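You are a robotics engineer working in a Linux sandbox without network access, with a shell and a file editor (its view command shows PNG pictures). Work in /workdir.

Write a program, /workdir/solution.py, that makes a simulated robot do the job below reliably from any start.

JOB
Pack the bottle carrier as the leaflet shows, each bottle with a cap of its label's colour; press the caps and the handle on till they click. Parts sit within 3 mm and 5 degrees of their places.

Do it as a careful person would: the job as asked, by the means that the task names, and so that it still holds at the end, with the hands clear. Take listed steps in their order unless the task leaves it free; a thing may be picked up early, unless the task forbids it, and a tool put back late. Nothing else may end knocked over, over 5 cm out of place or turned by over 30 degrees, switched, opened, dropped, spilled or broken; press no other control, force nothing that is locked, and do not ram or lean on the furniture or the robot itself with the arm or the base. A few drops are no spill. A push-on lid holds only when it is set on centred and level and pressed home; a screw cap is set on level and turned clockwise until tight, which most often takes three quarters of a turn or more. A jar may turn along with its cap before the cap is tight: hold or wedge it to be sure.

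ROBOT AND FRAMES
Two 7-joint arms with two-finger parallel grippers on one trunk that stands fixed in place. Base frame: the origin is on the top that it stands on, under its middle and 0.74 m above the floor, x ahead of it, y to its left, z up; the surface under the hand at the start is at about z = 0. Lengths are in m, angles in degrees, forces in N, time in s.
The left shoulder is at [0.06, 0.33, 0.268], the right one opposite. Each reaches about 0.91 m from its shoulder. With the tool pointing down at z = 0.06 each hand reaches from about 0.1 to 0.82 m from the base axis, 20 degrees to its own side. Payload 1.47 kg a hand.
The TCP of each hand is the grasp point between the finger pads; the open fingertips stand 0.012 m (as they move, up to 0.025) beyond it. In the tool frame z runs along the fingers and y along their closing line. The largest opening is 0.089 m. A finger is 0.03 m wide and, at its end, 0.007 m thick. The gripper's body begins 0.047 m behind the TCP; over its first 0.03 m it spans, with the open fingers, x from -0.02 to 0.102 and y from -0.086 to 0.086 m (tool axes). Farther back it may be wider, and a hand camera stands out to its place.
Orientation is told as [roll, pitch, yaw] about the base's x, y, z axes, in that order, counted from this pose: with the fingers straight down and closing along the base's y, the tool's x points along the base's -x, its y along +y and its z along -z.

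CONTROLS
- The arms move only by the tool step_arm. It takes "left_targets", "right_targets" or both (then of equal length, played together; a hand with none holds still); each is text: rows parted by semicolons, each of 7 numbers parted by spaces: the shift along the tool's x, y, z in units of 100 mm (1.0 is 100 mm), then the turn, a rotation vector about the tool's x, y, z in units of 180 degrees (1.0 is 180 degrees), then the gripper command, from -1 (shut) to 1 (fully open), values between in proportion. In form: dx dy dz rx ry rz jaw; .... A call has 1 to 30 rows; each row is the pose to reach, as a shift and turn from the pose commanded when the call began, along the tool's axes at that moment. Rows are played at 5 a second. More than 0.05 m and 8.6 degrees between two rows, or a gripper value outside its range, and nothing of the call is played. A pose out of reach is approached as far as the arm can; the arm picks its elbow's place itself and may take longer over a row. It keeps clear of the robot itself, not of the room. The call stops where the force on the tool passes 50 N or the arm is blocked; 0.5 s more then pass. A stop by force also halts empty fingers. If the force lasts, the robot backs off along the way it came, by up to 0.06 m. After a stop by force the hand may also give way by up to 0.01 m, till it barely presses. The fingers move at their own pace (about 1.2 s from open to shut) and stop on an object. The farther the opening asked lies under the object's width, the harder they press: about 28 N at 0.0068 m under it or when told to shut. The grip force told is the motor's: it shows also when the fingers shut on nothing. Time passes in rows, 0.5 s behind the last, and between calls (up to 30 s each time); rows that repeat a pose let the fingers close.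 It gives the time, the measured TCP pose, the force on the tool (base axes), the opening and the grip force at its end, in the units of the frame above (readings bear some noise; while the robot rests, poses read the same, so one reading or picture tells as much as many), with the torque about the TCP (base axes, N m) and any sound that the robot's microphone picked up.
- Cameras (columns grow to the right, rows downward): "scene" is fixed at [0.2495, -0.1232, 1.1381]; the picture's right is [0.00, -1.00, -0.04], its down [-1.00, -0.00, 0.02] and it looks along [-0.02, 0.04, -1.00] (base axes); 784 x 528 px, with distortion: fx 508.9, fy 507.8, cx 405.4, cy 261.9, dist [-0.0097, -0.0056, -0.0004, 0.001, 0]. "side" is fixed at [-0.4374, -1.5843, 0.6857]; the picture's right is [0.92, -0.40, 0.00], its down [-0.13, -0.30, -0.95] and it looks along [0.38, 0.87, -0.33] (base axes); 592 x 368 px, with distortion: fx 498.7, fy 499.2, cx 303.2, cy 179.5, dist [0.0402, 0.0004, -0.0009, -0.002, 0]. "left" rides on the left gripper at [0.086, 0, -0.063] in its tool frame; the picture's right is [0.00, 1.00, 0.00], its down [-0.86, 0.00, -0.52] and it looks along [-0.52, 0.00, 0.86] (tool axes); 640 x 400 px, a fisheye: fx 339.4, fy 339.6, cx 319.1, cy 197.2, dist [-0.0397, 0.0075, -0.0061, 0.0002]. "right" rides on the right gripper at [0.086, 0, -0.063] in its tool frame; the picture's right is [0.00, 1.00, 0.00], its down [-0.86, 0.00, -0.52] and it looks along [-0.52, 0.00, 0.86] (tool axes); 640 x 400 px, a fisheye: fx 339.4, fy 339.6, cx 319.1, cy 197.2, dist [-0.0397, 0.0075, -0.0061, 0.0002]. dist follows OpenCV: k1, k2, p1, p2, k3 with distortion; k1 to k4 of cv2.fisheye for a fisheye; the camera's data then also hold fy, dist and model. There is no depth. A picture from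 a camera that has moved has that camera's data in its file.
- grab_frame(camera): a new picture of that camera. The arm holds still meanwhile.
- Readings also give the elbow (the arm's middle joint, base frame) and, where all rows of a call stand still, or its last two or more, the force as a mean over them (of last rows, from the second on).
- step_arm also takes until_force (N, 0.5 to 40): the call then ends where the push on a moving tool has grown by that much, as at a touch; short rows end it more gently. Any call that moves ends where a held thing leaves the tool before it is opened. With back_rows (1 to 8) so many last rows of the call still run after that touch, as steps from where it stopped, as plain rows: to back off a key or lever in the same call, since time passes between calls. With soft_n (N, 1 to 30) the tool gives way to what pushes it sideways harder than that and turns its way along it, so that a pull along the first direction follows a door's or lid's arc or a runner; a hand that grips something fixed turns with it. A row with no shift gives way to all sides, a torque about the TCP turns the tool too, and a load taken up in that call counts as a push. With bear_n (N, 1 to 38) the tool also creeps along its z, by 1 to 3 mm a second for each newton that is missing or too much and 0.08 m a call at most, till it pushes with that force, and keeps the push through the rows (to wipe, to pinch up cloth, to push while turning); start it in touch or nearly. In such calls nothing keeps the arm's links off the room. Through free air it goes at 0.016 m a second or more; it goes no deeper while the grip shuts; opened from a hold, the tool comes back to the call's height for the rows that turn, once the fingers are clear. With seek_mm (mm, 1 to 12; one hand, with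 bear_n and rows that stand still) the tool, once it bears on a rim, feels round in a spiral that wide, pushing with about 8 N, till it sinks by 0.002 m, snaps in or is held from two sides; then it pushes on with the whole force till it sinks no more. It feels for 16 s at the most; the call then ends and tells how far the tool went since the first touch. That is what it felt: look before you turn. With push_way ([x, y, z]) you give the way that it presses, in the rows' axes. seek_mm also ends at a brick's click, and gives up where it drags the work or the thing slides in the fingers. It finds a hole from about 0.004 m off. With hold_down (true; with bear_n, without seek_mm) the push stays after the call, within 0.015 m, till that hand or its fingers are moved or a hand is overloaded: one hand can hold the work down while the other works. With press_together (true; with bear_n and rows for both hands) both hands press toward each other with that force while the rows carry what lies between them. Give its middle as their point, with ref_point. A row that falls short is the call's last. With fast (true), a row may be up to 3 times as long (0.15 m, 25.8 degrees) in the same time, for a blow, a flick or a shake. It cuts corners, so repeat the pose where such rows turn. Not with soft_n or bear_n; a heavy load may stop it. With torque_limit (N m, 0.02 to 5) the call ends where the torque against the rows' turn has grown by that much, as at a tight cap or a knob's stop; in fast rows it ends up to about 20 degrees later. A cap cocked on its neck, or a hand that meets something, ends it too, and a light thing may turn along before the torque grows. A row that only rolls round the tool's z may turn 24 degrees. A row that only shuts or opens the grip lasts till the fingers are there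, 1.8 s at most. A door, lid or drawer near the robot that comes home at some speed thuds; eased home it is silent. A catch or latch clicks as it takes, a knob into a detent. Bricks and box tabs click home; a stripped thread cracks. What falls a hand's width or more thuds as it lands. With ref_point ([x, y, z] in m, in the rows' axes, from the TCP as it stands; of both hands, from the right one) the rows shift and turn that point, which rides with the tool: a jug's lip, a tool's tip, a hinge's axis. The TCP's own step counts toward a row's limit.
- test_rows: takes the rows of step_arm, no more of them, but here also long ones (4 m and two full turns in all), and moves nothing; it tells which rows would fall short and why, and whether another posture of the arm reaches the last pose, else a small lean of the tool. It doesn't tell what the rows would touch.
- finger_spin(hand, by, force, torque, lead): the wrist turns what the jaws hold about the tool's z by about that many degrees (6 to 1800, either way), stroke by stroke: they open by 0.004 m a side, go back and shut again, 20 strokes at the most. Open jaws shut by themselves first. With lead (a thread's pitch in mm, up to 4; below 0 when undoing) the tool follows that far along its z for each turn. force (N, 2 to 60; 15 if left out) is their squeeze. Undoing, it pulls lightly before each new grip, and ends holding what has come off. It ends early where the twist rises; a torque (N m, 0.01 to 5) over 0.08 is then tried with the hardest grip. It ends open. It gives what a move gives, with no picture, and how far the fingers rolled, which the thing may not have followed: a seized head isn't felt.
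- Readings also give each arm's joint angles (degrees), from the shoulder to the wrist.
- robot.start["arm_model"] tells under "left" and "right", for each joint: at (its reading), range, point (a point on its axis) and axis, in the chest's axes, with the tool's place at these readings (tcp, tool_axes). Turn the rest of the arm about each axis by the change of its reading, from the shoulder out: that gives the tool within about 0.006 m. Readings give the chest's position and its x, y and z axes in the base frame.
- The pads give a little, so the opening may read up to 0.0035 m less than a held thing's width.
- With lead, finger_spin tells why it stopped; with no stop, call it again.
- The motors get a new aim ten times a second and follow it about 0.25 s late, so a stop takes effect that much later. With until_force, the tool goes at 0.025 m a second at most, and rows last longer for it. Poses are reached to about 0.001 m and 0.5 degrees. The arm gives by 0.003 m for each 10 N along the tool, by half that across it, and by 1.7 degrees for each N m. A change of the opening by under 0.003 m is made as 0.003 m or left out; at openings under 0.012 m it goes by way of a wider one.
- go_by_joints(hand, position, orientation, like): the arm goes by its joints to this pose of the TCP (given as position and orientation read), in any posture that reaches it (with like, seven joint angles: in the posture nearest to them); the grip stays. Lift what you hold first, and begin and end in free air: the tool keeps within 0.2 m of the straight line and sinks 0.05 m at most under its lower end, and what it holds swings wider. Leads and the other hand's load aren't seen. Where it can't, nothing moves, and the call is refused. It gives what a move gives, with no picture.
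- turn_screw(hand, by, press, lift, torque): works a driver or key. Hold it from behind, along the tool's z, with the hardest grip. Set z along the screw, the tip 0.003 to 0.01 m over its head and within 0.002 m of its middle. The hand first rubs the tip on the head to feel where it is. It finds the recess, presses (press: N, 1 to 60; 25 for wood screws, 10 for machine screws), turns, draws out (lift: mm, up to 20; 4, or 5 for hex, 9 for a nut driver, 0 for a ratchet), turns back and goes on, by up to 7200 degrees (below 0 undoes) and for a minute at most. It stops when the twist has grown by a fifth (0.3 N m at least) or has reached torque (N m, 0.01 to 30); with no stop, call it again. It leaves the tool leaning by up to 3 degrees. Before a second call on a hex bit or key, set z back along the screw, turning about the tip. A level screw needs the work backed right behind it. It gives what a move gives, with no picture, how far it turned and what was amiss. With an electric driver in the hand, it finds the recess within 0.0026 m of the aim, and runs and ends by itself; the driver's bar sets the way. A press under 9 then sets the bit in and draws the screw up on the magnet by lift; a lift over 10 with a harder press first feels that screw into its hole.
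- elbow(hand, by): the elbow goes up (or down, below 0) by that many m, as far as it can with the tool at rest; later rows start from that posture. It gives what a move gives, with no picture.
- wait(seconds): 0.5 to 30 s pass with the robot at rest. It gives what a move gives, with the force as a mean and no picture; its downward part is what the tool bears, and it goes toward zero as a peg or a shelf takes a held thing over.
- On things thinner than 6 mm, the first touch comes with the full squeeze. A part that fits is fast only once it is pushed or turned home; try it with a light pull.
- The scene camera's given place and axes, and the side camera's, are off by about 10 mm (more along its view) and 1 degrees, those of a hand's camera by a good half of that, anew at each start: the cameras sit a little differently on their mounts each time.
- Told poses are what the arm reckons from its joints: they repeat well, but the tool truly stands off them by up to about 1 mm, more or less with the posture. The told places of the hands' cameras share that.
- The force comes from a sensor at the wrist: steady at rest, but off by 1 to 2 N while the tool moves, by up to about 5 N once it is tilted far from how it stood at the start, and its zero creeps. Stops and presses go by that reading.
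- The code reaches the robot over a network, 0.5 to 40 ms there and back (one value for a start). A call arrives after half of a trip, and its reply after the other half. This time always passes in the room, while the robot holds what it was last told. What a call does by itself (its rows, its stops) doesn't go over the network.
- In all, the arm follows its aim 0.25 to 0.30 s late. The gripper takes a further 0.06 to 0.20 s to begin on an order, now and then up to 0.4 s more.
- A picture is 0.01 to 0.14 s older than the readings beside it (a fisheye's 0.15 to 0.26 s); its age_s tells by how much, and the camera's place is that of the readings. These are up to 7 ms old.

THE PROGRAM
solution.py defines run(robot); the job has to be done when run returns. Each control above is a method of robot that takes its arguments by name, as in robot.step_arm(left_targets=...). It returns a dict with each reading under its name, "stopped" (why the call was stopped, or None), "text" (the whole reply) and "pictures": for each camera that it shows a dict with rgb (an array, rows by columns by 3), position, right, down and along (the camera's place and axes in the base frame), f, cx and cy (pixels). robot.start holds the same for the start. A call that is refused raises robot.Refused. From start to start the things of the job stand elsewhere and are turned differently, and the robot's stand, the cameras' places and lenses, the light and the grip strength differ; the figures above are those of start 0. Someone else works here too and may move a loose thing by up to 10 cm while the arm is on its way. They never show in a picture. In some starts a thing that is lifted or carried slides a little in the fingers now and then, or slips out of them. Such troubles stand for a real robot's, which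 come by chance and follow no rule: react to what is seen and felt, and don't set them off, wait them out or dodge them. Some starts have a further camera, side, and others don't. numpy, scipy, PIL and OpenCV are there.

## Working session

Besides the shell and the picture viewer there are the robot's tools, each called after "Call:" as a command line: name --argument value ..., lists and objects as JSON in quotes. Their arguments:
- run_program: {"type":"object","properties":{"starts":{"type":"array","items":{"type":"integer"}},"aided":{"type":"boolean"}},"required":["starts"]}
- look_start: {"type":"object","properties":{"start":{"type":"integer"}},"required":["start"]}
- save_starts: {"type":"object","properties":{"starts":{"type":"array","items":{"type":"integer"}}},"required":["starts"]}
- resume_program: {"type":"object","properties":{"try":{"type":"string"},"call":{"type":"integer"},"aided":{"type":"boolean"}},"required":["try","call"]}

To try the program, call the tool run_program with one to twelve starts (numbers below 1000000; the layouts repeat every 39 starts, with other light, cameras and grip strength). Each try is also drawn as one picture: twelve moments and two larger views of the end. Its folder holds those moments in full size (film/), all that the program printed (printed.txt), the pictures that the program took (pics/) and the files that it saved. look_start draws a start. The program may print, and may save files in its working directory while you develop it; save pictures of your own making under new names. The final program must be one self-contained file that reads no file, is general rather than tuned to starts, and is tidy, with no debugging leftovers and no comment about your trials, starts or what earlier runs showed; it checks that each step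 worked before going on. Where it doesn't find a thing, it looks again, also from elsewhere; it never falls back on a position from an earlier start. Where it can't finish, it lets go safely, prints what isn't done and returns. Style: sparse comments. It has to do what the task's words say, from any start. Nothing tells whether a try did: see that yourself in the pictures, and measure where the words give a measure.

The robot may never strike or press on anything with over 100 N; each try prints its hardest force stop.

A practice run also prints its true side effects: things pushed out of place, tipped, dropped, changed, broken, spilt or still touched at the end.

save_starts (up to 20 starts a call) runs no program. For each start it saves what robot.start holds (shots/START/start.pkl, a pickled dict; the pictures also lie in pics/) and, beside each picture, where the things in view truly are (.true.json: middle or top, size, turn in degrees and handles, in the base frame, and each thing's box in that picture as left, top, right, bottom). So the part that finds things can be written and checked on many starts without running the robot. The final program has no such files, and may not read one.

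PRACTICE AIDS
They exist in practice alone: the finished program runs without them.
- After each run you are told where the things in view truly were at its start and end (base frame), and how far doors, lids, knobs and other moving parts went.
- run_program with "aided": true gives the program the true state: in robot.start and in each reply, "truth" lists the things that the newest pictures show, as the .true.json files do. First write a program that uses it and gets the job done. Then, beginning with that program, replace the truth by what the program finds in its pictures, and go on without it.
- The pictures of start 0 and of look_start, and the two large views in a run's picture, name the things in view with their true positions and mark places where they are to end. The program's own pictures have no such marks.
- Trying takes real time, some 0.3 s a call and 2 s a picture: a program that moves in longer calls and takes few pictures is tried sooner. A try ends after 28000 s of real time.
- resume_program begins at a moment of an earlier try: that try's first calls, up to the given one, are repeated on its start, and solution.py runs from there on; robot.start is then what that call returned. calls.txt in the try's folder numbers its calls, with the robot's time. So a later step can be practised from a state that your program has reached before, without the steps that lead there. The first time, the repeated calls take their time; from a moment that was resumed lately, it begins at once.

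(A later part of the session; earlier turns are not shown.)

Call:
run_program --starts '[0,1,2,3,4,5]'

```text
start 0: the program ran to its end; ended at 308 s after 249 calls; force stops 0; side effects: bc short0 is still touched; picture: runs/021_start0/film.png
truly, at the start (base frame, m): wooden bottle carrier middle [0.333, -0.14, 0.089], turned 115.0 degrees; long divider middle [0.435, -0.385, 0.038], turned -90.0 degrees; short divider middle [0.355, -0.385, 0.038], turned -90.0 degrees; short divider middle [0.395, -0.385, 0.038], turned -90.0 degrees; oil bottle middle [0.118, -0.092, 0.063], turned -134.0 degrees; oil bottle middle [0.196, -0.065, 0.063], turned 6.0 degrees; vinegar bottle middle [0.063, 0.208, 0.063], turned -114.0 degrees; vinegar bottle middle [0.228, 0.316, 0.063], turned -30.0 degrees; must bottle middle [0.236, 0.08, 0.063], turned -143.0 degrees; must bottle middle [0.113, 0.086, 0.063], turned 110.0 degrees; green bottle cap middle [0.183, -0.474, 0.014], turned -101.0 degrees; green bottle cap middle [0.374, -0.472, 0.014], turned -118.0 degrees; red bottle cap middle [0.227, -0.407, 0.014], turned -15.0 degrees; red bottle cap middle [0.164, -0.373, 0.014], turned 82.0 degrees; blue bottle cap middle [0.174, -0.262, 0.014], turned 7.0 degrees; blue bottle cap middle [0.301, -0.447, 0.014], turned -113.0 degrees
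truly, at the end (base frame, m): wooden bottle carrier middle [0.34, -0.135, 0.089], turned 117.0 degrees; long divider middle [0.34, -0.134, 0.038], turned -63.0 degrees; short divider middle [0.329, -0.111, 0.23], turned 27.0 degrees; short divider middle [0.395, -0.385, 0.038], turned -90.0 degrees; oil bottle middle [0.118, -0.092, 0.063], turned -134.0 degrees; oil bottle middle [0.196, -0.065, 0.063], turned 6.0 degrees; vinegar bottle middle [0.063, 0.208, 0.063], turned -114.0 degrees; vinegar bottle middle [0.228, 0.316, 0.063], turned -30.0 degrees; must bottle middle [0.236, 0.08, 0.063], turned -143.0 degrees; must bottle middle [0.113, 0.086, 0.063], turned 110.0 degrees; green bottle cap middle [0.183, -0.474, 0.014], turned -101.0 degrees; green bottle cap middle [0.374, -0.472, 0.014], turned -118.0 degrees; red bottle cap middle [0.227, -0.407, 0.014], turned -15.0 degrees; red bottle cap middle [0.164, -0.373, 0.014], turned 82.0 degrees; blue bottle cap middle [0.174, -0.262, 0.014], turned 7.0 degrees; blue bottle cap middle [0.301, -0.447, 0.014], turned -113.0 degrees
0.02]
[211 t256 p25]    wig 1.2 at [-0.36  1.58 57.1 ] rot [-0.06 -0.    1.55] F [-0.83 -0.83  3.3 ] M [-0.03 -0.02 -0.  ]
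[212 t257 p25]    down 1.8 at [-0.81  1.61 57.15] rot [-0.06  0.1   1.55] F [-1.08  0.06  1.2 ] M [-0.07 -0.    0.04]
[213 t260 p25]    wig 1.8 at [ 0.41  1.02 56.6 ] rot [-0.15 -0.    1.48] F [ 0.03 -0.89  0.1 ] M [-0.09 -0.06 -0.  ]
[214 t261 p25]    down 2.5 at [ 0.37  1.02 56.5 ] rot [-0.06 -0.    1.55] F [-0.43 -0.46  0.6 ] M [-0.03 -0.03 -0.  ]
[215 t264 p25]    wig 2.5 at [ 0.55  0.79 56.3 ] rot [-0.15 -0.    1.58] F [-0.22 -0.23  0.3 ] M [-0.06 -0.08  0.01]
[216 t265 p25]    down 2.5 at [ 0.42  0.89 56.1 ] rot [-0.06 -0.    1.55] F [-0.41  0.08  0.4 ] M [ 0.01 -0.03 -0.  ]
[217 t268 p25]    wig 2.5 at [ 0.32  1.06 56.  ] rot [-0.15 -0.    1.48] F [-0.02 -0.98  0.2 ] M [-0.07 -0.07 -0.01]
short divider: the short divider sticks
[219 t270 p25] pack short divider
[227 t279 p27] measure carrier [-0.02 -0.69 -0.01 -0.03 -0.03 -0.14]
[227 t279 p27] go_to_seat [  0.37  37.97   0.16 -12.21 -19.69]
[229 t283 p27]    rim 0.0 at [ 0.86  4.59 62.18] rot [-0.06  0.08  0.13] F [-0.36  0.17  1.2 ] M [-0.04  0.04  0.01]
[234 t287 p27]    near 3.0 at [-0.91  2.65 59.83] rot [0.12 4.   0.16] F [-0.  -0.   0.3] M [-0.03 -0.03  0.01]
[236 t288 p27]    far 3.0 at [ 1.52  2.5  65.77] rot [-0.05  4.   -0.27] F [-3.6  -1.72 13.  ] M [-0.09  0.13  0.01]
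[238 t290 p27]    far 0.0 at [ 2.61  0.38 65.72] rot [-0.1   3.9   1.23] F [-3.13 -0.73 13.1 ] M [-0.05  0.06  0.  ]
[240 t292 p27]    down 1.2 at [ 1.37  0.83 58.84] rot [-0.06 -0.1   1.53] F [0.18 0.14 0.7 ] M [ 0.03 -0.01  0.  ]
[241 t294 p27]    wig 1.2 at [ 0.16  0.99 58.64] rot [-0.16 -0.1   1.46] F [ 0.37 -0.62  0.8 ] M [-0.09 -0.02 -0.  ]
[242 t296 p27]    down 1.8 at [ 0.12  0.8  58.2 ] rot [-0.06 -0.    1.53] F [-0.57 -0.5   1.1 ] M [-0.02  0.01 -0.01]
[243 t298 p27]    wig 1.8 at [ 0.12  0.31 57.94] rot [-0.06 -0.1   1.53] F [ 0.18 -0.09  1.1 ] M [-0.05 -0.04  0.01]
[244 t299 p27]    down 2.5 at [ 0.21  0.76 58.  ] rot [-0.06 -0.    1.53] F [-0.09  0.04  0.6 ] M [ 0.03 -0.01  0.  ]
[245 t302 p27]    wig 2.5 at [ 0.57  0.46 57.74] rot [-0.16 -0.1   1.46] F [ 0.19 -0.98  0.6 ] M [-0.06 -0.06 -0.01]
[246 t303 p27]    down 2.5 at [ 0.31  0.35 57.7 ] rot [-0.16 -0.    1.56] F [-0.31 -0.41  0.7 ] M [-0.04 -0.01 -0.01]
[247 t306 p27]    wig 2.5 at [ 0.74  0.91 57.54] rot [-0.06 -0.1   1.53] F [ 0.23 -0.22  0.6 ] M [-0.04 -0.03 -0.  ]
short divider: the short divider sticks
[249 t308 p27] end cpu 18

start 1: the program ran to its end; ended at 238 s after 170 calls; force stops 0; side effects: none; picture: runs/021_start1/film.png
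truly, at the start (base frame, m): wooden bottle carrier middle [0.202, -0.163, 0.089], turned -10.0 degrees; long divider middle [0.383, -0.329, 0.038], turned -63.0 degrees; short divider middle [0.312, -0.365, 0.038], turned -63.0 degrees; short divider middle [0.347, -0.347, 0.038], turned -63.0 degrees; oil bottle middle [0.413, 0.184, 0.063], turned 135.0 degrees; oil bottle middle [0.332, 0.41, 0.063], turned -76.0 degrees; vinegar bottle middle [0.164, -0.015, 0.063], turned 87.0 degrees; vinegar bottle middle [0.373, -0.032, 0.063], turned -90.0 degrees; must bottle middle [0.25, 0.173, 0.063], turned -23.0 degrees; must bottle middle [0.28, -0.015, 0.063], turned 148.0 degrees; green bottle cap middle [0.223, -0.306, 0.014], turned 161.0 degrees; green bottle cap middle [0.068, -0.197, 0.014], turned -44.0 degrees; red bottle cap middle [0.429, -0.101, 0.014], turned -67.0 degrees; red bottle cap middle [0.453, -0.206, 0.014], turned 56.0 degrees; blue bottle cap middle [0.414, -0.15, 0.014], turned -154.0 degrees; blue bottle cap middle [0.491, -0.31, 0.014], turned 44.0 degrees
truly, at the end (base frame, m): wooden bottle carrier middle [0.202, -0.163, 0.089], turned -10.0 degrees; long divider middle [0.202, -0.163, 0.038], turned -10.0 degrees; short divider middle [0.178, -0.158, 0.038], turned 80.0 degrees; short divider middle [0.469, -0.078, 0.003], turned 62.0 degrees; oil bottle middle [0.413, 0.184, 0.063], turned 135.0 degrees; oil bottle middle [0.332, 0.41, 0.063], turned -76.0 degrees; vinegar bottle middle [0.164, -0.015, 0.063], turned 87.0 degrees; vinegar bottle middle [0.373, -0.032, 0.063], turned -90.0 degrees; must bottle middle [0.25, 0.173, 0.063], turned -23.0 degrees; must bottle middle [0.28, -0.015, 0.063], turned 148.0 degrees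; green bottle cap middle [0.223, -0.306, 0.014], turned 161.0 degrees; green bottle cap middle [0.068, -0.197, 0.014], turned -44.0 degrees; red bottle cap middle [0.503, -0.001, 0.014], turned 136.0 degrees; red bottle cap middle [0.453, -0.206, 0.014], turned 56.0 degrees; blue bottle cap middle [0.414, -0.15, 0.014], turned -154.0 degrees; blue bottle cap middle [0.491, -0.31, 0.014], turned 44.0 degrees
 [-0.01  0.13  0.03]
[91 t122 p20]    near 3.0 at [ 0.85  3.91 63.78] rot [ 0.22  2.3  -0.26] F [-2.41 -1.25 10.5 ] M [-0.1  -0.1  -0.05]
[94 t125 p20]    near 0.0 at [-0.1   0.05 58.71] rot [ 0.22  2.8  -0.16] F [0.38 0.17 0.1 ] M [ 0.02  0.04 -0.  ]
[96 t126 p20]    far 3.0 at [ 1.56  4.25 62.3 ] rot [ 0.25  3.2  -1.16] F [2.42 0.13 3.7 ] M [-0.01  0.3   0.  ]
[98 t128 p20]    far 0.0 at [ 0.78 -0.4  58.78] rot [-0.29  2.6   0.05] F [ 0.13 -0.18 -0.4 ] M [ 0.    0.03 -0.01]
[100 t130 p20]    down 1.2 at [-0.04 -0.14 30.57] rot [0.01 0.1  0.05] F [-0.2  -0.04 -0.3 ] M [-0.01 -0.02 -0.01]
[101 t131 p20] grip 0.013000000000000001 0.0128 0.2
[105 t137 p20] grip 0 0.0 22.5
[108 t146 p20]    height 2.0
[108 t146 p20] pack short divider
[112 t152 p21] go_over ===== short divider right sho(310,-366) [  0.27 -13.52   0.08 -49.2  -20.  ]
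[116 t161 p22] measure short divider [-0.94 -0.07 -0.19 -0.02  0.    0.38]
[119 t165 p22] grip 0 0.0049 26.0
[128 t180 p24] measure carrier [-0.31 -0.64 -0.06  0.01 -0.03  0.01]
[128 t180 p24] go_to_seat [  0.24  58.28   0.16  21.44 -20.1 ]
[130 t183 p24]    rim 0.0 at [ 0.12  4.9  64.14] rot [-0.16  0.11  0.13] F [-0.35  0.24  0.1 ] M [-0.03  0.04  0.01]
[135 t187 p24]    near 3.0 at [ 0.75  3.69 63.64] rot [0.12 3.9  0.13] F [-2.54  0.55 11.5 ] M [0.08 0.08 0.  ]
[138 t189 p24]    near 0.0 at [-0.79  0.18 60.01] rot [0.03 4.   0.16] F [ 0.3   0.05 -0.2 ] M [-0.01  0.05  0.01]
[140 t190 p24]    far 3.0 at [ 1.42  2.27 63.89] rot [-0.01  4.5  -1.4 ] F [ 0.47 -0.93  7.2 ] M [-0.08  0.35  0.  ]
[142 t192 p24]    far 0.0 at [ 0.81  0.24 60.05] rot [-0.06  4.    0.1 ] F [-0.09  0.49 -0.1 ] M [ 0.07 -0.02 -0.03]
[144 t196 p24]    down 1.2 at [ 0.24 -0.24  4.91] rot [-0.16  0.2   0.03] F [-0.2  -0.04 -0.1 ] M [ 0.1  -0.01 -0.02]
[145 t197 p24] grip 0.013000000000000001 0.0128 0.2
[149 t203 p24] grip 0 0.0 22.4
[152 t212 p24]    height 2.6
[152 t212 p24] pack short divider
[156 t217 p25] go_over ===== short divider right sho(347,-350) [  0.3   -8.     0.08 -54.49   0.  ]
[160 t226 p26] measure short divider [-2.49  0.07 -0.25 -0.02 -0.    0.05]
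[163 t230 p26] grip 0 0.0049 26.3
[166 t235 p26]    heard thud
short divider: the right arm stopped: stopped in row 15 (right hand): the held thing left the tool; the commanded pose is now the measured one
[166 t235 p26] pack short divider
short divider: the short divider left the fingers
[170 t238 p27] pack short divider
short divider: no hand can take the short divider
[170 t238 p27] end cpu 18

start 2: the program ran to its end; ended at 837 s after 554 calls; force stops 0; side effects: none; picture: runs/021_start2/film.png
truly, at the start (base frame, m): wooden bottle carrier middle [0.229, -0.234, 0.089], turned 179.0 degrees; long divider middle [0.406, -0.417, 0.038], turned -116.0 degrees; short divider middle [0.335, -0.382, 0.038], turned -116.0 degrees; short divider middle [0.371, -0.4, 0.038], turned -116.0 degrees; oil bottle middle [0.102, 0.12, 0.063], turned 87.0 degrees; oil bottle middle [0.295, 0.03, 0.063], turned -43.0 degrees; vinegar bottle middle [0.284, 0.15, 0.063], turned -50.0 degrees; vinegar bottle middle [0.056, -0.088, 0.063], turned 115.0 degrees; must bottle middle [0.377, -0.168, 0.063], turned -58.0 degrees; must bottle middle [0.487, 0.029, 0.063], turned 46.0 degrees; green bottle cap middle [0.203, -0.374, 0.014], turned -151.0 degrees; green bottle cap middle [0.322, -0.548, 0.014], turned 81.0 degrees; red bottle cap middle [0.128, -0.608, 0.014], turned 119.0 degrees; red bottle cap middle [0.296, -0.494, 0.014], turned -100.0 degrees; blue bottle cap middle [0.251, -0.347, 0.014], turned -101.0 degrees; blue bottle cap middle [0.392, -0.611, 0.014], turned -178.0 degrees
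truly, at the end (base frame, m): wooden bottle carrier middle [0.23, -0.232, 0.089], turned 179.0 degrees; long divider middle [0.23, -0.232, 0.038], turned 179.0 degrees; short divider middle [0.205, -0.231, 0.038], turned -91.0 degrees; short divider middle [0.254, -0.232, 0.038], turned -91.0 degrees; oil bottle middle [0.182, -0.207, 0.071], turned 72.0 degrees; oil bottle middle [0.18, -0.257, 0.071], turned -119.0 degrees; vinegar bottle middle [0.229, -0.257, 0.071], turned -126.0 degrees; vinegar bottle middle [0.231, -0.207, 0.071], turned 70.0 degrees; must bottle middle [0.279, -0.257, 0.071], turned -59.0 degrees; must bottle middle [0.278, -0.208, 0.071], turned -15.0 degrees; green bottle cap middle [0.182, -0.207, 0.124], turned -106.0 degrees; green bottle cap middle [0.18, -0.257, 0.124], turned 140.0 degrees; red bottle cap middle [0.229, -0.257, 0.124], turned -152.0 degrees; red bottle cap middle [0.231, -0.207, 0.124], turned -27.0 degrees; blue bottle cap middle [0.278, -0.208, 0.124], turned -102.0 degrees; blue bottle cap middle [0.279, -0.257, 0.124], turned -120.0 degrees

[479 t731 p71] measure carrier [-0.19 -0.05 -0.52 -0.01 -0.02 -0.04]
[479 t731 p71] measure blue bottle [ 0.45 -0.2  -0.11  0.    0.    0.  ]
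[479 t731 p71] go_to_seat [ 0.23 18.53  0.19 -4.43  0.31]
[482 t736 p71]    push 0.0 at [-0.58 -0.17  1.33] rot [0.23 0.22 0.05] F [ 0.46 -0.22  1.4 ] M [ 0.04 -0.01 -0.01]
[483 t739 p71]    heard snap
[484 t740 p71] grip 0.032 0.0317 0.1
[485 t741 p71] pack blue cap
[489 t748 p72] go_over ===== blue cap right bcap(251,-346) [  0.19  -5.32   0.03 -39.66 -10.  ]
[493 t758 p73] measure blue cap [-0.56 -0.11 -0.38  0.    0.   -0.  ]
[496 t761 p73] grip 0 0.0239 27.7
[501 t767 p74] check_load 0.52 [ 4.02 -0.02 32.7   0.01  9.59 -0.  ] 0.0239
[505 t771 p75] check_load 0.46 [ 3.87 -0.17 32.86  0.03  9.55 -0.  ] 0.0239
[505 t771 p75] measure carrier [ 0.16 -0.2  -0.64 -0.    0.03  0.13]
[505 t771 p75] measure blue bottle [-0.98  0.74  0.11 -0.   -0.   -0.  ]
[505 t771 p75] go_to_seat [  0.25  28.89   0.19 -74.71  -9.59]
[508 t776 p75]    push 0.0 at [-0.6  -0.44  1.2 ] rot [ 0.05 -0.07 -0.11] F [0.14 0.14 0.9 ] M [ 0.04  0.01 -0.02]
[509 t778 p75]    heard snap
[510 t779 p75] grip 0.032 0.032 0.2
[511 t780 p75] pack handle
[515 t786 p76] go_over ===== handle right han(471,-175) [ 0.44 20.61  0.03 74.4  -0.  ]
[519 t796 p77] measure handle [ 1.61  0.08  1.64 -0.   -0.01  0.08]
[522 t799 p77] grip 0 0.0239 28.1
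[526 t806 p77]    elbow right 0.016740169477342304 [-0.1659, -0.391, 0.4521]
[528 t807 p78] check_load 0.29 [-0.11 -0.   27.26 -0.    0.21  0.  ] 0.0239
[532 t810 p79] check_load 0.27 [-0.11 -0.   27.26 -0.    0.21  0.  ] 0.0239
[532 t810 p79] measure carrier [ 0.29 -0.06 -0.53 -0.   -0.02  0.05]
[532 t810 p79] go_to_seat [  0.2   30.16   0.22 -30.98  -0.21]
[534 t812 p79]    push 0.0 at [-0.56 -0.24 13.08] rot [0.   0.11 0.27] F [-0.5  -0.01  1.2 ] M [-0.01 -0.05 -0.01]
[537 t815 p79]    push 1.0 at [ 0.93  0.38 11.48] rot [0.   0.11 0.27] F [ 1.2  -0.08 -0.6 ] M [-0.01 -0.08  0.  ]
[540 t817 p79]    push 0.0 at [-0.58  0.86 12.68] rot [0.   0.11 0.27] F [ 0.  -0.   1.1] M [-0.02 -0.    0.01]
[543 t820 p79]    push -1.0 at [-2.01  0.24 12.68] rot [0.   0.21 0.27] F [-0.2  0.2  0.5] M [-0.03 -0.01 -0.01]
[546 t823 p79]    push -0.0 at [-1.5  -1.05 12.58] rot [0.   0.21 0.27] F [-0.5  -0.01  0.5 ] M [ 0.02 -0.09 -0.01]
[550 t827 p79]    push 2.0 at [1.08 0.23 1.08] rot [0.1  0.21 0.17] F [ 0.01 -0.4   1.  ] M [ 0.09 -0.01 -0.01]
[551 t830 p79]    heard snap
[552 t831 p79] grip 0.032 0.032 0.1
[554 t837 p79] end cpu 55

start 3: the program ran to its end; ended at 896 s after 592 calls; force stops 0; side effects: none; picture: runs/021_start3/film.png
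truly, at the start (base frame, m): wooden bottle carrier middle [0.394, 0.28, 0.089], turned 77.0 degrees; long divider middle [0.352, 0.029, 0.038], turned -95.0 degrees; short divider middle [0.272, 0.035, 0.038], turned -95.0 degrees; short divider middle [0.312, 0.032, 0.038], turned -95.0 degrees; oil bottle middle [0.228, 0.444, 0.063], turned -115.0 degrees; oil bottle middle [0.242, 0.608, 0.063], turned -58.0 degrees; vinegar bottle middle [0.265, 0.245, 0.063], turned -21.0 degrees; vinegar bottle middle [0.501, 0.505, 0.063], turned -135.0 degrees; must bottle middle [0.145, 0.456, 0.063], turned -169.0 degrees; must bottle middle [0.078, 0.568, 0.063], turned -147.0 degrees; green bottle cap middle [0.222, 0.141, 0.014], turned 25.0 degrees; green bottle cap middle [0.163, 0.184, 0.014], turned -106.0 degrees; red bottle cap middle [0.134, 0.067, 0.014], turned -92.0 degrees; red bottle cap middle [0.144, -0.042, 0.014], turned -60.0 degrees; blue bottle cap middle [0.393, -0.113, 0.014], turned 5.0 degrees; blue bottle cap middle [0.35, -0.169, 0.014], turned 164.0 degrees
truly, at the end (base frame, m): wooden bottle carrier middle [0.398, 0.281, 0.089], turned 77.0 degrees; long divider middle [0.398, 0.281, 0.038], turned 77.0 degrees; short divider middle [0.403, 0.305, 0.038], turned -13.0 degrees; short divider middle [0.393, 0.258, 0.038], turned -13.0 degrees; oil bottle middle [0.434, 0.323, 0.071], turned 156.0 degrees; oil bottle middle [0.386, 0.335, 0.071], turned -71.0 degrees; vinegar bottle middle [0.422, 0.276, 0.071], turned 11.0 degrees; vinegar bottle middle [0.373, 0.286, 0.071], turned -55.0 degrees; must bottle middle [0.412, 0.227, 0.071], turned 162.0 degrees; must bottle middle [0.364, 0.239, 0.071], turned 51.0 degrees; green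 bottle cap middle [0.386, 0.335, 0.124], turned 89.0 degrees; green bottle cap middle [0.434, 0.323, 0.124], turned -88.0 degrees; red bottle cap middle [0.422, 0.276, 0.124], turned -15.0 degrees; red bottle cap middle [0.373, 0.286, 0.124], turned 2.0 degrees; blue bottle cap middle [0.412, 0.227, 0.124], turned 97.0 degrees; blue bottle cap middle [0.364, 0.239, 0.124], turned 166.0 degrees
72 p71] pack blue cap
[507 t778 p72] go_over ===== blue cap left bcap(393,-113) [  0.55 -53.07   0.03  -6.87  -0.  ]
[511 t786 p73] measure blue cap [-0.47  0.19 -0.04  0.   -0.    0.  ]
[514 t791 p73] grip 0 0.0237 27.9
[519 t797 p74] check_load 0.36 [-1.39 -0.12 35.01  0.02 -0.2   0.  ] 0.0237
[523 t801 p75] check_load 0.38 [-1.39  0.06 34.95 -0.   -0.21 -0.  ] 0.0237
[523 t801 p75] measure carrier [ 0.25 -0.1  -0.46  0.02 -0.01 -0.07]
[523 t801 p75] measure blue bottle [-1.01 -0.48  0.08  0.   -0.   -0.  ]
[523 t801 p75] go_to_seat [  0.37 -16.07   0.19  47.95   0.2 ]
[526 t806 p75]    push 0.0 at [ 1.2  -0.97  1.21] rot [-0.09  0.11  0.29] F [0.01 0.58 0.8 ] M [0.   0.08 0.01]
[528 t809 p75] grip 0.032 0.0323 0.1
[532 t814 p75] grip 0 0.0 22.8
[534 t821 p75]    heard snap
[535 t822 p75]    height 2.0
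[535 t822 p75] pack handle
[539 t827 p76] go_over ===== handle left han(344,503) [ 0.33 31.39  0.03 80.27 -0.  ]
[543 t836 p77] measure handle [ 1.21  0.22  1.55  0.   -0.02 -0.04]
[546 t840 p77] grip 0 0.024 27.9
[551 t845 p78] check_load 0.95 [ 1.12 -0.11 28.5  -0.    0.58  0.15] 0.024
[555 t848 p79] check_load 0.92 [ 1.17 -0.1  28.54 -0.    0.8   0.21] 0.024
[555 t848 p79] measure carrier [0.02 0.14 0.22 0.   0.   0.05]
[555 t848 p79] go_to_seat [ 0.34 -8.41  0.22 85.73 -0.58]
[557 t851 p79]    push 0.0 at [ 0.52 -1.57  9.52] rot [-0.1  -0.2   0.27] F [ 0.12 -0.08  0.7 ] M [ 0.04 -0.   -0.  ]
[560 t854 p79]    push 1.0 at [ 1.07 -1.97  9.63] rot [-0.1  -0.3   0.37] F [-0.26  0.25  0.9 ] M [ 0.11 -0.06  0.08]
[563 t857 p79]    push 0.0 at [ 1.79 -1.28  9.42] rot [-0.1  -0.2   0.27] F [0.1  0.02 0.6 ] M [0.02 0.05 0.01]
[566 t860 p79]    push -1.0 at [ 0.91 -0.36  9.13] rot [-0.1  -0.3   0.27] F [ 1.04 -0.07  0.3 ] M [ 0.02 -0.05 -0.  ]
[569 t864 p79]    push -0.0 at [-0.28 -1.69 10.33] rot [-0.1  -0.6   0.27] F [0.03 0.31 0.4 ] M [-0.03 -0.03  0.01]
[572 t867 p79]    push 2.0 at [ 0.89 -3.52 10.53] rot [ 0.2  -0.4  -0.13] F [-0.26  0.25  1.2 ] M [ 0.01 -0.14  0.01]
[575 t870 p79]    push 1.4 at [ 2.34 -2.48 10.13] rot [ 0.2  -0.5  -0.03] F [0.13 0.34 0.6 ] M [-0.01 -0.    0.03]
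[578 t873 p79]    push 0.0 at [ 2.09 -0.71  9.23] rot [ 0.1  -0.2  -0.03] F [-0.77  0.24  0.4 ] M [0.01 0.01 0.03]
[582 t878 p79]    push -1.4 at [ 1.76 -0.02 -1.37] rot [-0.   -0.3  -0.03] F [0.2  0.04 0.9 ] M [-0.03 -0.04 -0.01]
[584 t881 p79] grip 0.032 0.032 0.2
[588 t886 p79] grip 0 0.0 22.5
[590 t892 p79]    heard snap
[591 t893 p79]    height -0.2
[592 t896 p79] end cpu 49

start 4: the program ran to its end; ended at 1171 s after 740 calls; force stops 0; side effects: none; picture: runs/021_start4/film.png
truly, at the start (base frame, m): wooden bottle carrier middle [0.308, -0.093, 0.089], turned -89.0 degrees; long divider middle [0.344, -0.294, 0.038], turned -94.0 degrees; short divider middle [0.264, -0.287, 0.038], turned -94.0 degrees; short divider middle [0.304, -0.29, 0.038], turned -94.0 degrees; oil bottle middle [0.226, 0.154, 0.063], turned -72.0 degrees; oil bottle middle [0.459, -0.002, 0.063], turned 156.0 degrees; vinegar bottle middle [0.34, 0.288, 0.063], turned -83.0 degrees; vinegar bottle middle [0.272, 0.048, 0.063], turned -57.0 degrees; must bottle middle [0.105, 0.227, 0.063], turned -169.0 degrees; must bottle middle [0.209, 0.363, 0.063], turned -164.0 degrees; green bottle cap middle [0.204, -0.34, 0.014], turned 149.0 degrees; green bottle cap middle [0.381, -0.422, 0.014], turned -128.0 degrees; red bottle cap middle [0.471, -0.331, 0.014], turned 178.0 degrees; red bottle cap middle [0.181, -0.009, 0.014], turned -170.0 degrees; blue bottle cap middle [0.151, -0.198, 0.014], turned 101.0 degrees; blue bottle cap middle [0.415, -0.171, 0.014], turned 112.0 degrees
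truly, at the end (base frame, m): wooden bottle carrier middle [0.312, -0.093, 0.089], turned -89.0 degrees; long divider middle [0.312, -0.093, 0.038], turned -89.0 degrees; short divider middle [0.313, -0.118, 0.038], turned 1.0 degrees; short divider middle [0.312, -0.069, 0.038], turned 1.0 degrees; oil bottle middle [0.287, -0.045, 0.071], turned -87.0 degrees; oil bottle middle [0.336, -0.044, 0.071], turned -145.0 degrees; vinegar bottle middle [0.336, -0.092, 0.071], turned -142.0 degrees; vinegar bottle middle [0.289, -0.093, 0.071], turned -39.0 degrees; must bottle middle [0.338, -0.141, 0.071], turned -49.0 degrees; must bottle middle [0.29, -0.142, 0.071], turned 123.0 degrees; green bottle cap middle [0.336, -0.044, 0.124], turned 81.0 degrees; green bottle cap middle [0.287, -0.045, 0.124], turned -74.0 degrees; red bottle cap middle [0.336, -0.092, 0.124], turned -136.0 degrees; red bottle cap middle [0.289, -0.093, 0.124], turned -155.0 degrees; blue bottle cap middle [0.338, -0.141, 0.124], turned 113.0 degrees; blue bottle cap middle [0.29, -0.142, 0.124], turned 174.0 degrees
easure blue bottle [ 0.03 -0.37 -0.29  0.   -0.    0.  ]
[638 t982 p84] go_to_seat [  0.34  34.84   0.19  41.26 -20.18]
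[640 t985 p84]    push 0.0 at [-0.27  1.02 18.21] rot [ 0.07  0.03 -0.11] F [-0.66 -0.26  0.  ] M [ 0.   -0.02 -0.01]
[644 t991 p84]    push 1.0 at [-0.11 -0.08 -0.19] rot [ 0.07  0.03 -0.11] F [-0.65  0.15  1.  ] M [-0.02  0.05  0.01]
[646 t994 p84] grip 0.032 0.0323 0.1
[650 t999 p84] grip 0 0.0 19.8
[652 t1007 p84]    heard snap
[653 t1008 p84]    height 2.0
[653 t1008 p84] pack handle
[657 t1011 p85] go_over ===== handle right han(381,170) [  0.59  57.27   0.03 -35.36  -0.  ]
[661 t1020 p86] measure handle [ 0.46  0.08  0.75 -0.   -0.01  0.01]
[664 t1024 p86] grip 0 0.0239 27.8
[669 t1030 p87] check_load 0.95 [ 0.81  0.05 27.    0.    0.2  -0.02] 0.0239
[671 t1036 p88] see None +car(307,-89)
[675 t1043 p89] check_load 0.95 [ 0.81  0.03 27.    0.    0.2   0.  ] 0.0239
[677 t1049 p90] see None +car(307,-89)
[681 t1056 p91] check_load 0.95 [ 0.81  0.05 27.01  0.    0.19  0.  ] 0.0239
[683 t1062 p92] see None +car(307,-89)
[687 t1068 p93] check_load 0.96 [ 0.82  0.07 27.09  0.    0.24 -0.02] 0.0239
handle: the carrier was not found where it was looked for
[687 t1068 p93] pack handle
[689 t1074 p94] see None +car(307,-89)
[693 t1081 p95] check_load 0.94 [ 0.84  0.08 27.17  0.    0.32 -0.03] 0.0239
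[695 t1087 p96] see None +car(307,-89)
[699 t1094 p97] check_load 0.94 [ 0.82  0.08 27.13  0.    0.25 -0.02] 0.0239
[701 t1100 p98] see None +car(307,-89)
[705 t1107 p99] check_load 0.94 [ 0.83  0.08 27.1   0.    0.31 -0.01] 0.0239
[707 t1112 p100] see None +car(307,-89)
[711 t1119 p101] check_load 0.95 [ 0.8   0.06 29.51  0.    0.09  0.  ] 0.0239
handle: the carrier was not found where it was looked for
[711 t1119 p101] pack handle
[713 t1125 p102] see None +car(307,-89)
[717 t1132 p103] check_load 0.95 [ 0.79  0.07 29.51  0.    0.04  0.01] 0.0239
[719 t1138 p104] see None +car(307,-89)
[723 t1145 p105] check_load 0.94 [ 0.81  0.04 29.52  0.    0.13 -0.  ] 0.0239
[727 t1148 p106] check_load 0.94 [ 0.81  0.04 29.46  0.    0.12 -0.  ] 0.0239
[727 t1148 p106] measure carrier [-0.   -0.04  0.35  0.   -0.01 -0.05]
[727 t1148 p106] go_to_seat [ 0.34 43.21  0.22 48.07 -0.13]
[730 t1152 p106]    push 0.0 at [ 0.79 -0.32 -1.01] rot [ 0.11 -0.13 -0.23] F [-0.8   0.22  1.1 ] M [-0.01 -0.15  0.01]
[732 t1156 p106] grip 0.032 0.0321 0.0
[736 t1160 p106] grip 0 0.0 22.0
[738 t1165 p106]    heard snap
[739 t1166 p106]    height 0.0
[740 t1171 p106] end cpu 82

start 5: the program ran to its end; ended at 1016 s after 639 calls; force stops 0; side effects: bc handle is still touched; picture: runs/021_start5/film.png
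truly, at the start (base frame, m): wooden bottle carrier middle [0.235, 0.076, 0.089], turned -177.0 degrees; long divider middle [0.36, -0.197, 0.038], turned -71.0 degrees; short divider middle [0.284, -0.223, 0.038], turned -71.0 degrees; short divider middle [0.322, -0.21, 0.038], turned -71.0 degrees; oil bottle middle [0.408, 0.449, 0.063], turned -47.0 degrees; oil bottle middle [0.466, 0.346, 0.063], turned -177.0 degrees; vinegar bottle middle [0.228, 0.441, 0.063], turned 131.0 degrees; vinegar bottle middle [0.463, 0.246, 0.063], turned -80.0 degrees; must bottle middle [0.273, 0.318, 0.063], turned 54.0 degrees; must bottle middle [0.117, 0.199, 0.063], turned -154.0 degrees; green bottle cap middle [0.182, -0.037, 0.014], turned 171.0 degrees; green bottle cap middle [0.408, 0.143, 0.014], turned 24.0 degrees; red bottle cap middle [0.3, -0.34, 0.014], turned -145.0 degrees; red bottle cap middle [0.31, -0.047, 0.014], turned -59.0 degrees; blue bottle cap middle [0.131, -0.204, 0.014], turned -158.0 degrees; blue bottle cap middle [0.086, -0.053, 0.014], turned 139.0 degrees
truly, at the end (base frame, m): wooden bottle carrier middle [0.237, 0.078, 0.089], turned -177.0 degrees; long divider middle [0.237, 0.078, 0.038], turned 3.0 degrees; short divider middle [0.262, 0.079, 0.038], turned -87.0 degrees; short divider middle [0.213, 0.076, 0.038], turned -87.0 degrees; oil bottle middle [0.288, 0.056, 0.071], turned 165.0 degrees; oil bottle middle [0.285, 0.105, 0.071], turned 157.0 degrees; vinegar bottle middle [0.239, 0.054, 0.071], turned 14.0 degrees; vinegar bottle middle [0.236, 0.103, 0.071], turned -47.0 degrees; must bottle middle [0.187, 0.101, 0.071], turned 88.0 degrees; must bottle middle [0.191, 0.051, 0.071], turned -150.0 degrees; green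 bottle cap middle [0.288, 0.056, 0.124], turned -130.0 degrees; green bottle cap middle [0.285, 0.105, 0.124], turned -1.0 degrees; red bottle cap middle [0.239, 0.054, 0.124], turned -93.0 degrees; red bottle cap middle [0.236, 0.103, 0.124], turned -41.0 degrees; blue bottle cap middle [0.191, 0.051, 0.124], turned 159.0 degrees; blue bottle cap middle [0.187, 0.101, 0.124], turned -172.0 degrees
p76] grip 0 0.0237 28.3
[539 t825 p77] check_load 0.78 [ 3.57 -0.1  32.81 -0.02 17.92  0.  ] 0.0237
[543 t830 p78] check_load 0.73 [ 3.45 -0.2  32.96  0.   16.92  0.  ] 0.0237
[543 t830 p78] measure carrier [ 0.53 -0.23 -0.6   0.02 -0.    0.08]
[543 t830 p78] measure blue bottle [-0.9   0.9   0.01 -0.   -0.   -0.  ]
[543 t830 p78] go_to_seat [  0.31 -64.22   0.19  37.17 -17.92]
[546 t834 p78]    push 0.0 at [0.3  0.78 7.86] rot [ 0.21  0.19 -0.09] F [-0.53 -0.27 -0.2 ] M [ 0.04 -0.   -0.  ]
[548 t838 p78] grip 0.032 0.0324 0.1
[552 t842 p78] grip 0 0.0 22.9
[554 t850 p78]    heard snap
[556 t851 p78]    height 1.5
[556 t851 p78] pack handle
[560 t854 p79] go_over ===== handle left han(347,258) [  0.3  -14.06   0.03 -68.55   0.  ]
[564 t863 p80] measure handle [ 0.26 -0.19  0.76 -0.   -0.01 -0.  ]
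[567 t867 p80] grip 0 0.0241 27.8
[571 t873 p80]    elbow left 0.019419069529028832 [-0.0471, 0.3919, 0.5391]
[573 t874 p81] check_load 0.45 [ 0.1   0.01 28.47  0.   -0.64 -0.05] 0.0241
[575 t880 p82] see None +car(243,76)
[579 t887 p83] check_load 0.46 [ 0.17 -0.06 28.86 -0.   -0.26 -0.02] 0.0241
[581 t892 p84] see None +car(243,76)
[585 t899 p85] check_load 0.46 [ 0.22 -0.07 28.85 -0.   -0.01  0.  ] 0.0241
[587 t905 p86] see None +car(243,76)
[591 t912 p87] check_load 0.45 [ 0.19 -0.03 28.74 -0.   -0.16 -0.02] 0.0241
handle: the carrier was not found where it was looked for
[591 t912 p87] pack handle
[593 t919 p88] see None +car(243,76)
[597 t926 p89] check_load 0.44 [ 0.14 -0.02 28.58 -0.   -0.36 -0.03] 0.0241
[599 t931 p90] see None +car(243,76)
[603 t938 p91] check_load 0.47 [ 0.2  -0.07 28.92 -0.   -0.06  0.01] 0.0241
[605 t944 p92] see None +car(243,76)
[609 t951 p93] check_load 0.44 [ 0.08  0.   28.35  0.   -0.69 -0.04] 0.0241
[611 t957 p94] see None +car(243,76)
[615 t964 p95] check_load 0.46 [ 0.17 -0.03 28.91 -0.   -0.16 -0.04] 0.0241
handle: the carrier was not found where it was looked for
[615 t964 p95] pack handle
[617 t970 p96] see None +car(243,76)
[621 t976 p97] check_load 0.43 [ 0.1  -0.01 28.61  0.   -0.52 -0.04] 0.0241
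[623 t982 p98] see None +car(243,76)
[627 t989 p99] check_load 0.46 [ 0.2  -0.04 28.85 -0.   -0.01 -0.02] 0.0241
[629 t996 p100] see None +car(243,76)
[633 t1003 p101] check_load 0.45 [ 0.2  -0.04 28.8  -0.   -0.03 -0.02] 0.0241
[635 t1009 p102] see None +car(243,76)
[639 t1016 p103] check_load 0.45 [ 0.2  -0.04 28.9  -0.   -0.02 -0.01] 0.0241
handle: the carrier was not found where it was looked for
[639 t1016 p103] end cpu 76
```

```bash
cd /workdir; ls; wc -l src/*.py; cat build.sh; ls runs | tail -20
```

```text
__pycache__
ba0.py
build.sh
cam.py
dev.py
ed.py
ex1.py
ex2.py
ex3.py
ex4.py
ex5.py
ex6.py
ex7.py
ex8.py
ex9.py
exb2.py
exbase.py
lay.pkl
leaf.pkl
leaf_left.pkl
leaf_scene.pkl
m13.npy
m13.pkl
mont.py
o1.txt
o2.txt
pics
rect.py
runs
sh.py
shots
solution.py
src
start0
t1.pkl
t1.py
t10.py
t11.py
t12.py
t13.py
t14.py
t15.py
t16.py
t17.py
t18.py
t19.py
t2.py
t20.py
t21.py
t22.py
t23.py
t24.py
t25.py
t26.py
t3.py
t4.py
t5.py
t6.py
t7.py
t8.py
t9.py
v
  214 src/a_geom.py
  125 src/b_vision.py
  133 src/c_shapes.py
  113 src/d_fit.py
  141 src/e_find.py
  131 src/f_reach.py
  169 src/g_arm.py
   91 src/h_world.py
  143 src/i_survey.py
  352 src/j_job.py
   87 src/z_dev.py
 1699 total
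#!/bin/bash
cd /workdir
if [ "$1" = final ]; then cat src/[a-y]_*.py | grep -v '# dev$' > solution.py; else cat src/[a-z]_*.py > solution.py; fi
if [ -n "$1" ] && [ "$1" != final ]; then echo "STATE = '$(base64 -w0 $1)'" >> solution.py; fi
python -m py_compile solution.py && python -m pyflakes solution.py 2>/dev/null | head; wc -l solution.py
007_start13
008_start13
009_start13
010_start13
011_start13
012_start13
013_start13
014_start13
015_start13
016_start13
017_start13
018_start13
019_start13
020_start13
021_start0
021_start1
021_start2
021_start3
021_start4
021_start5
```

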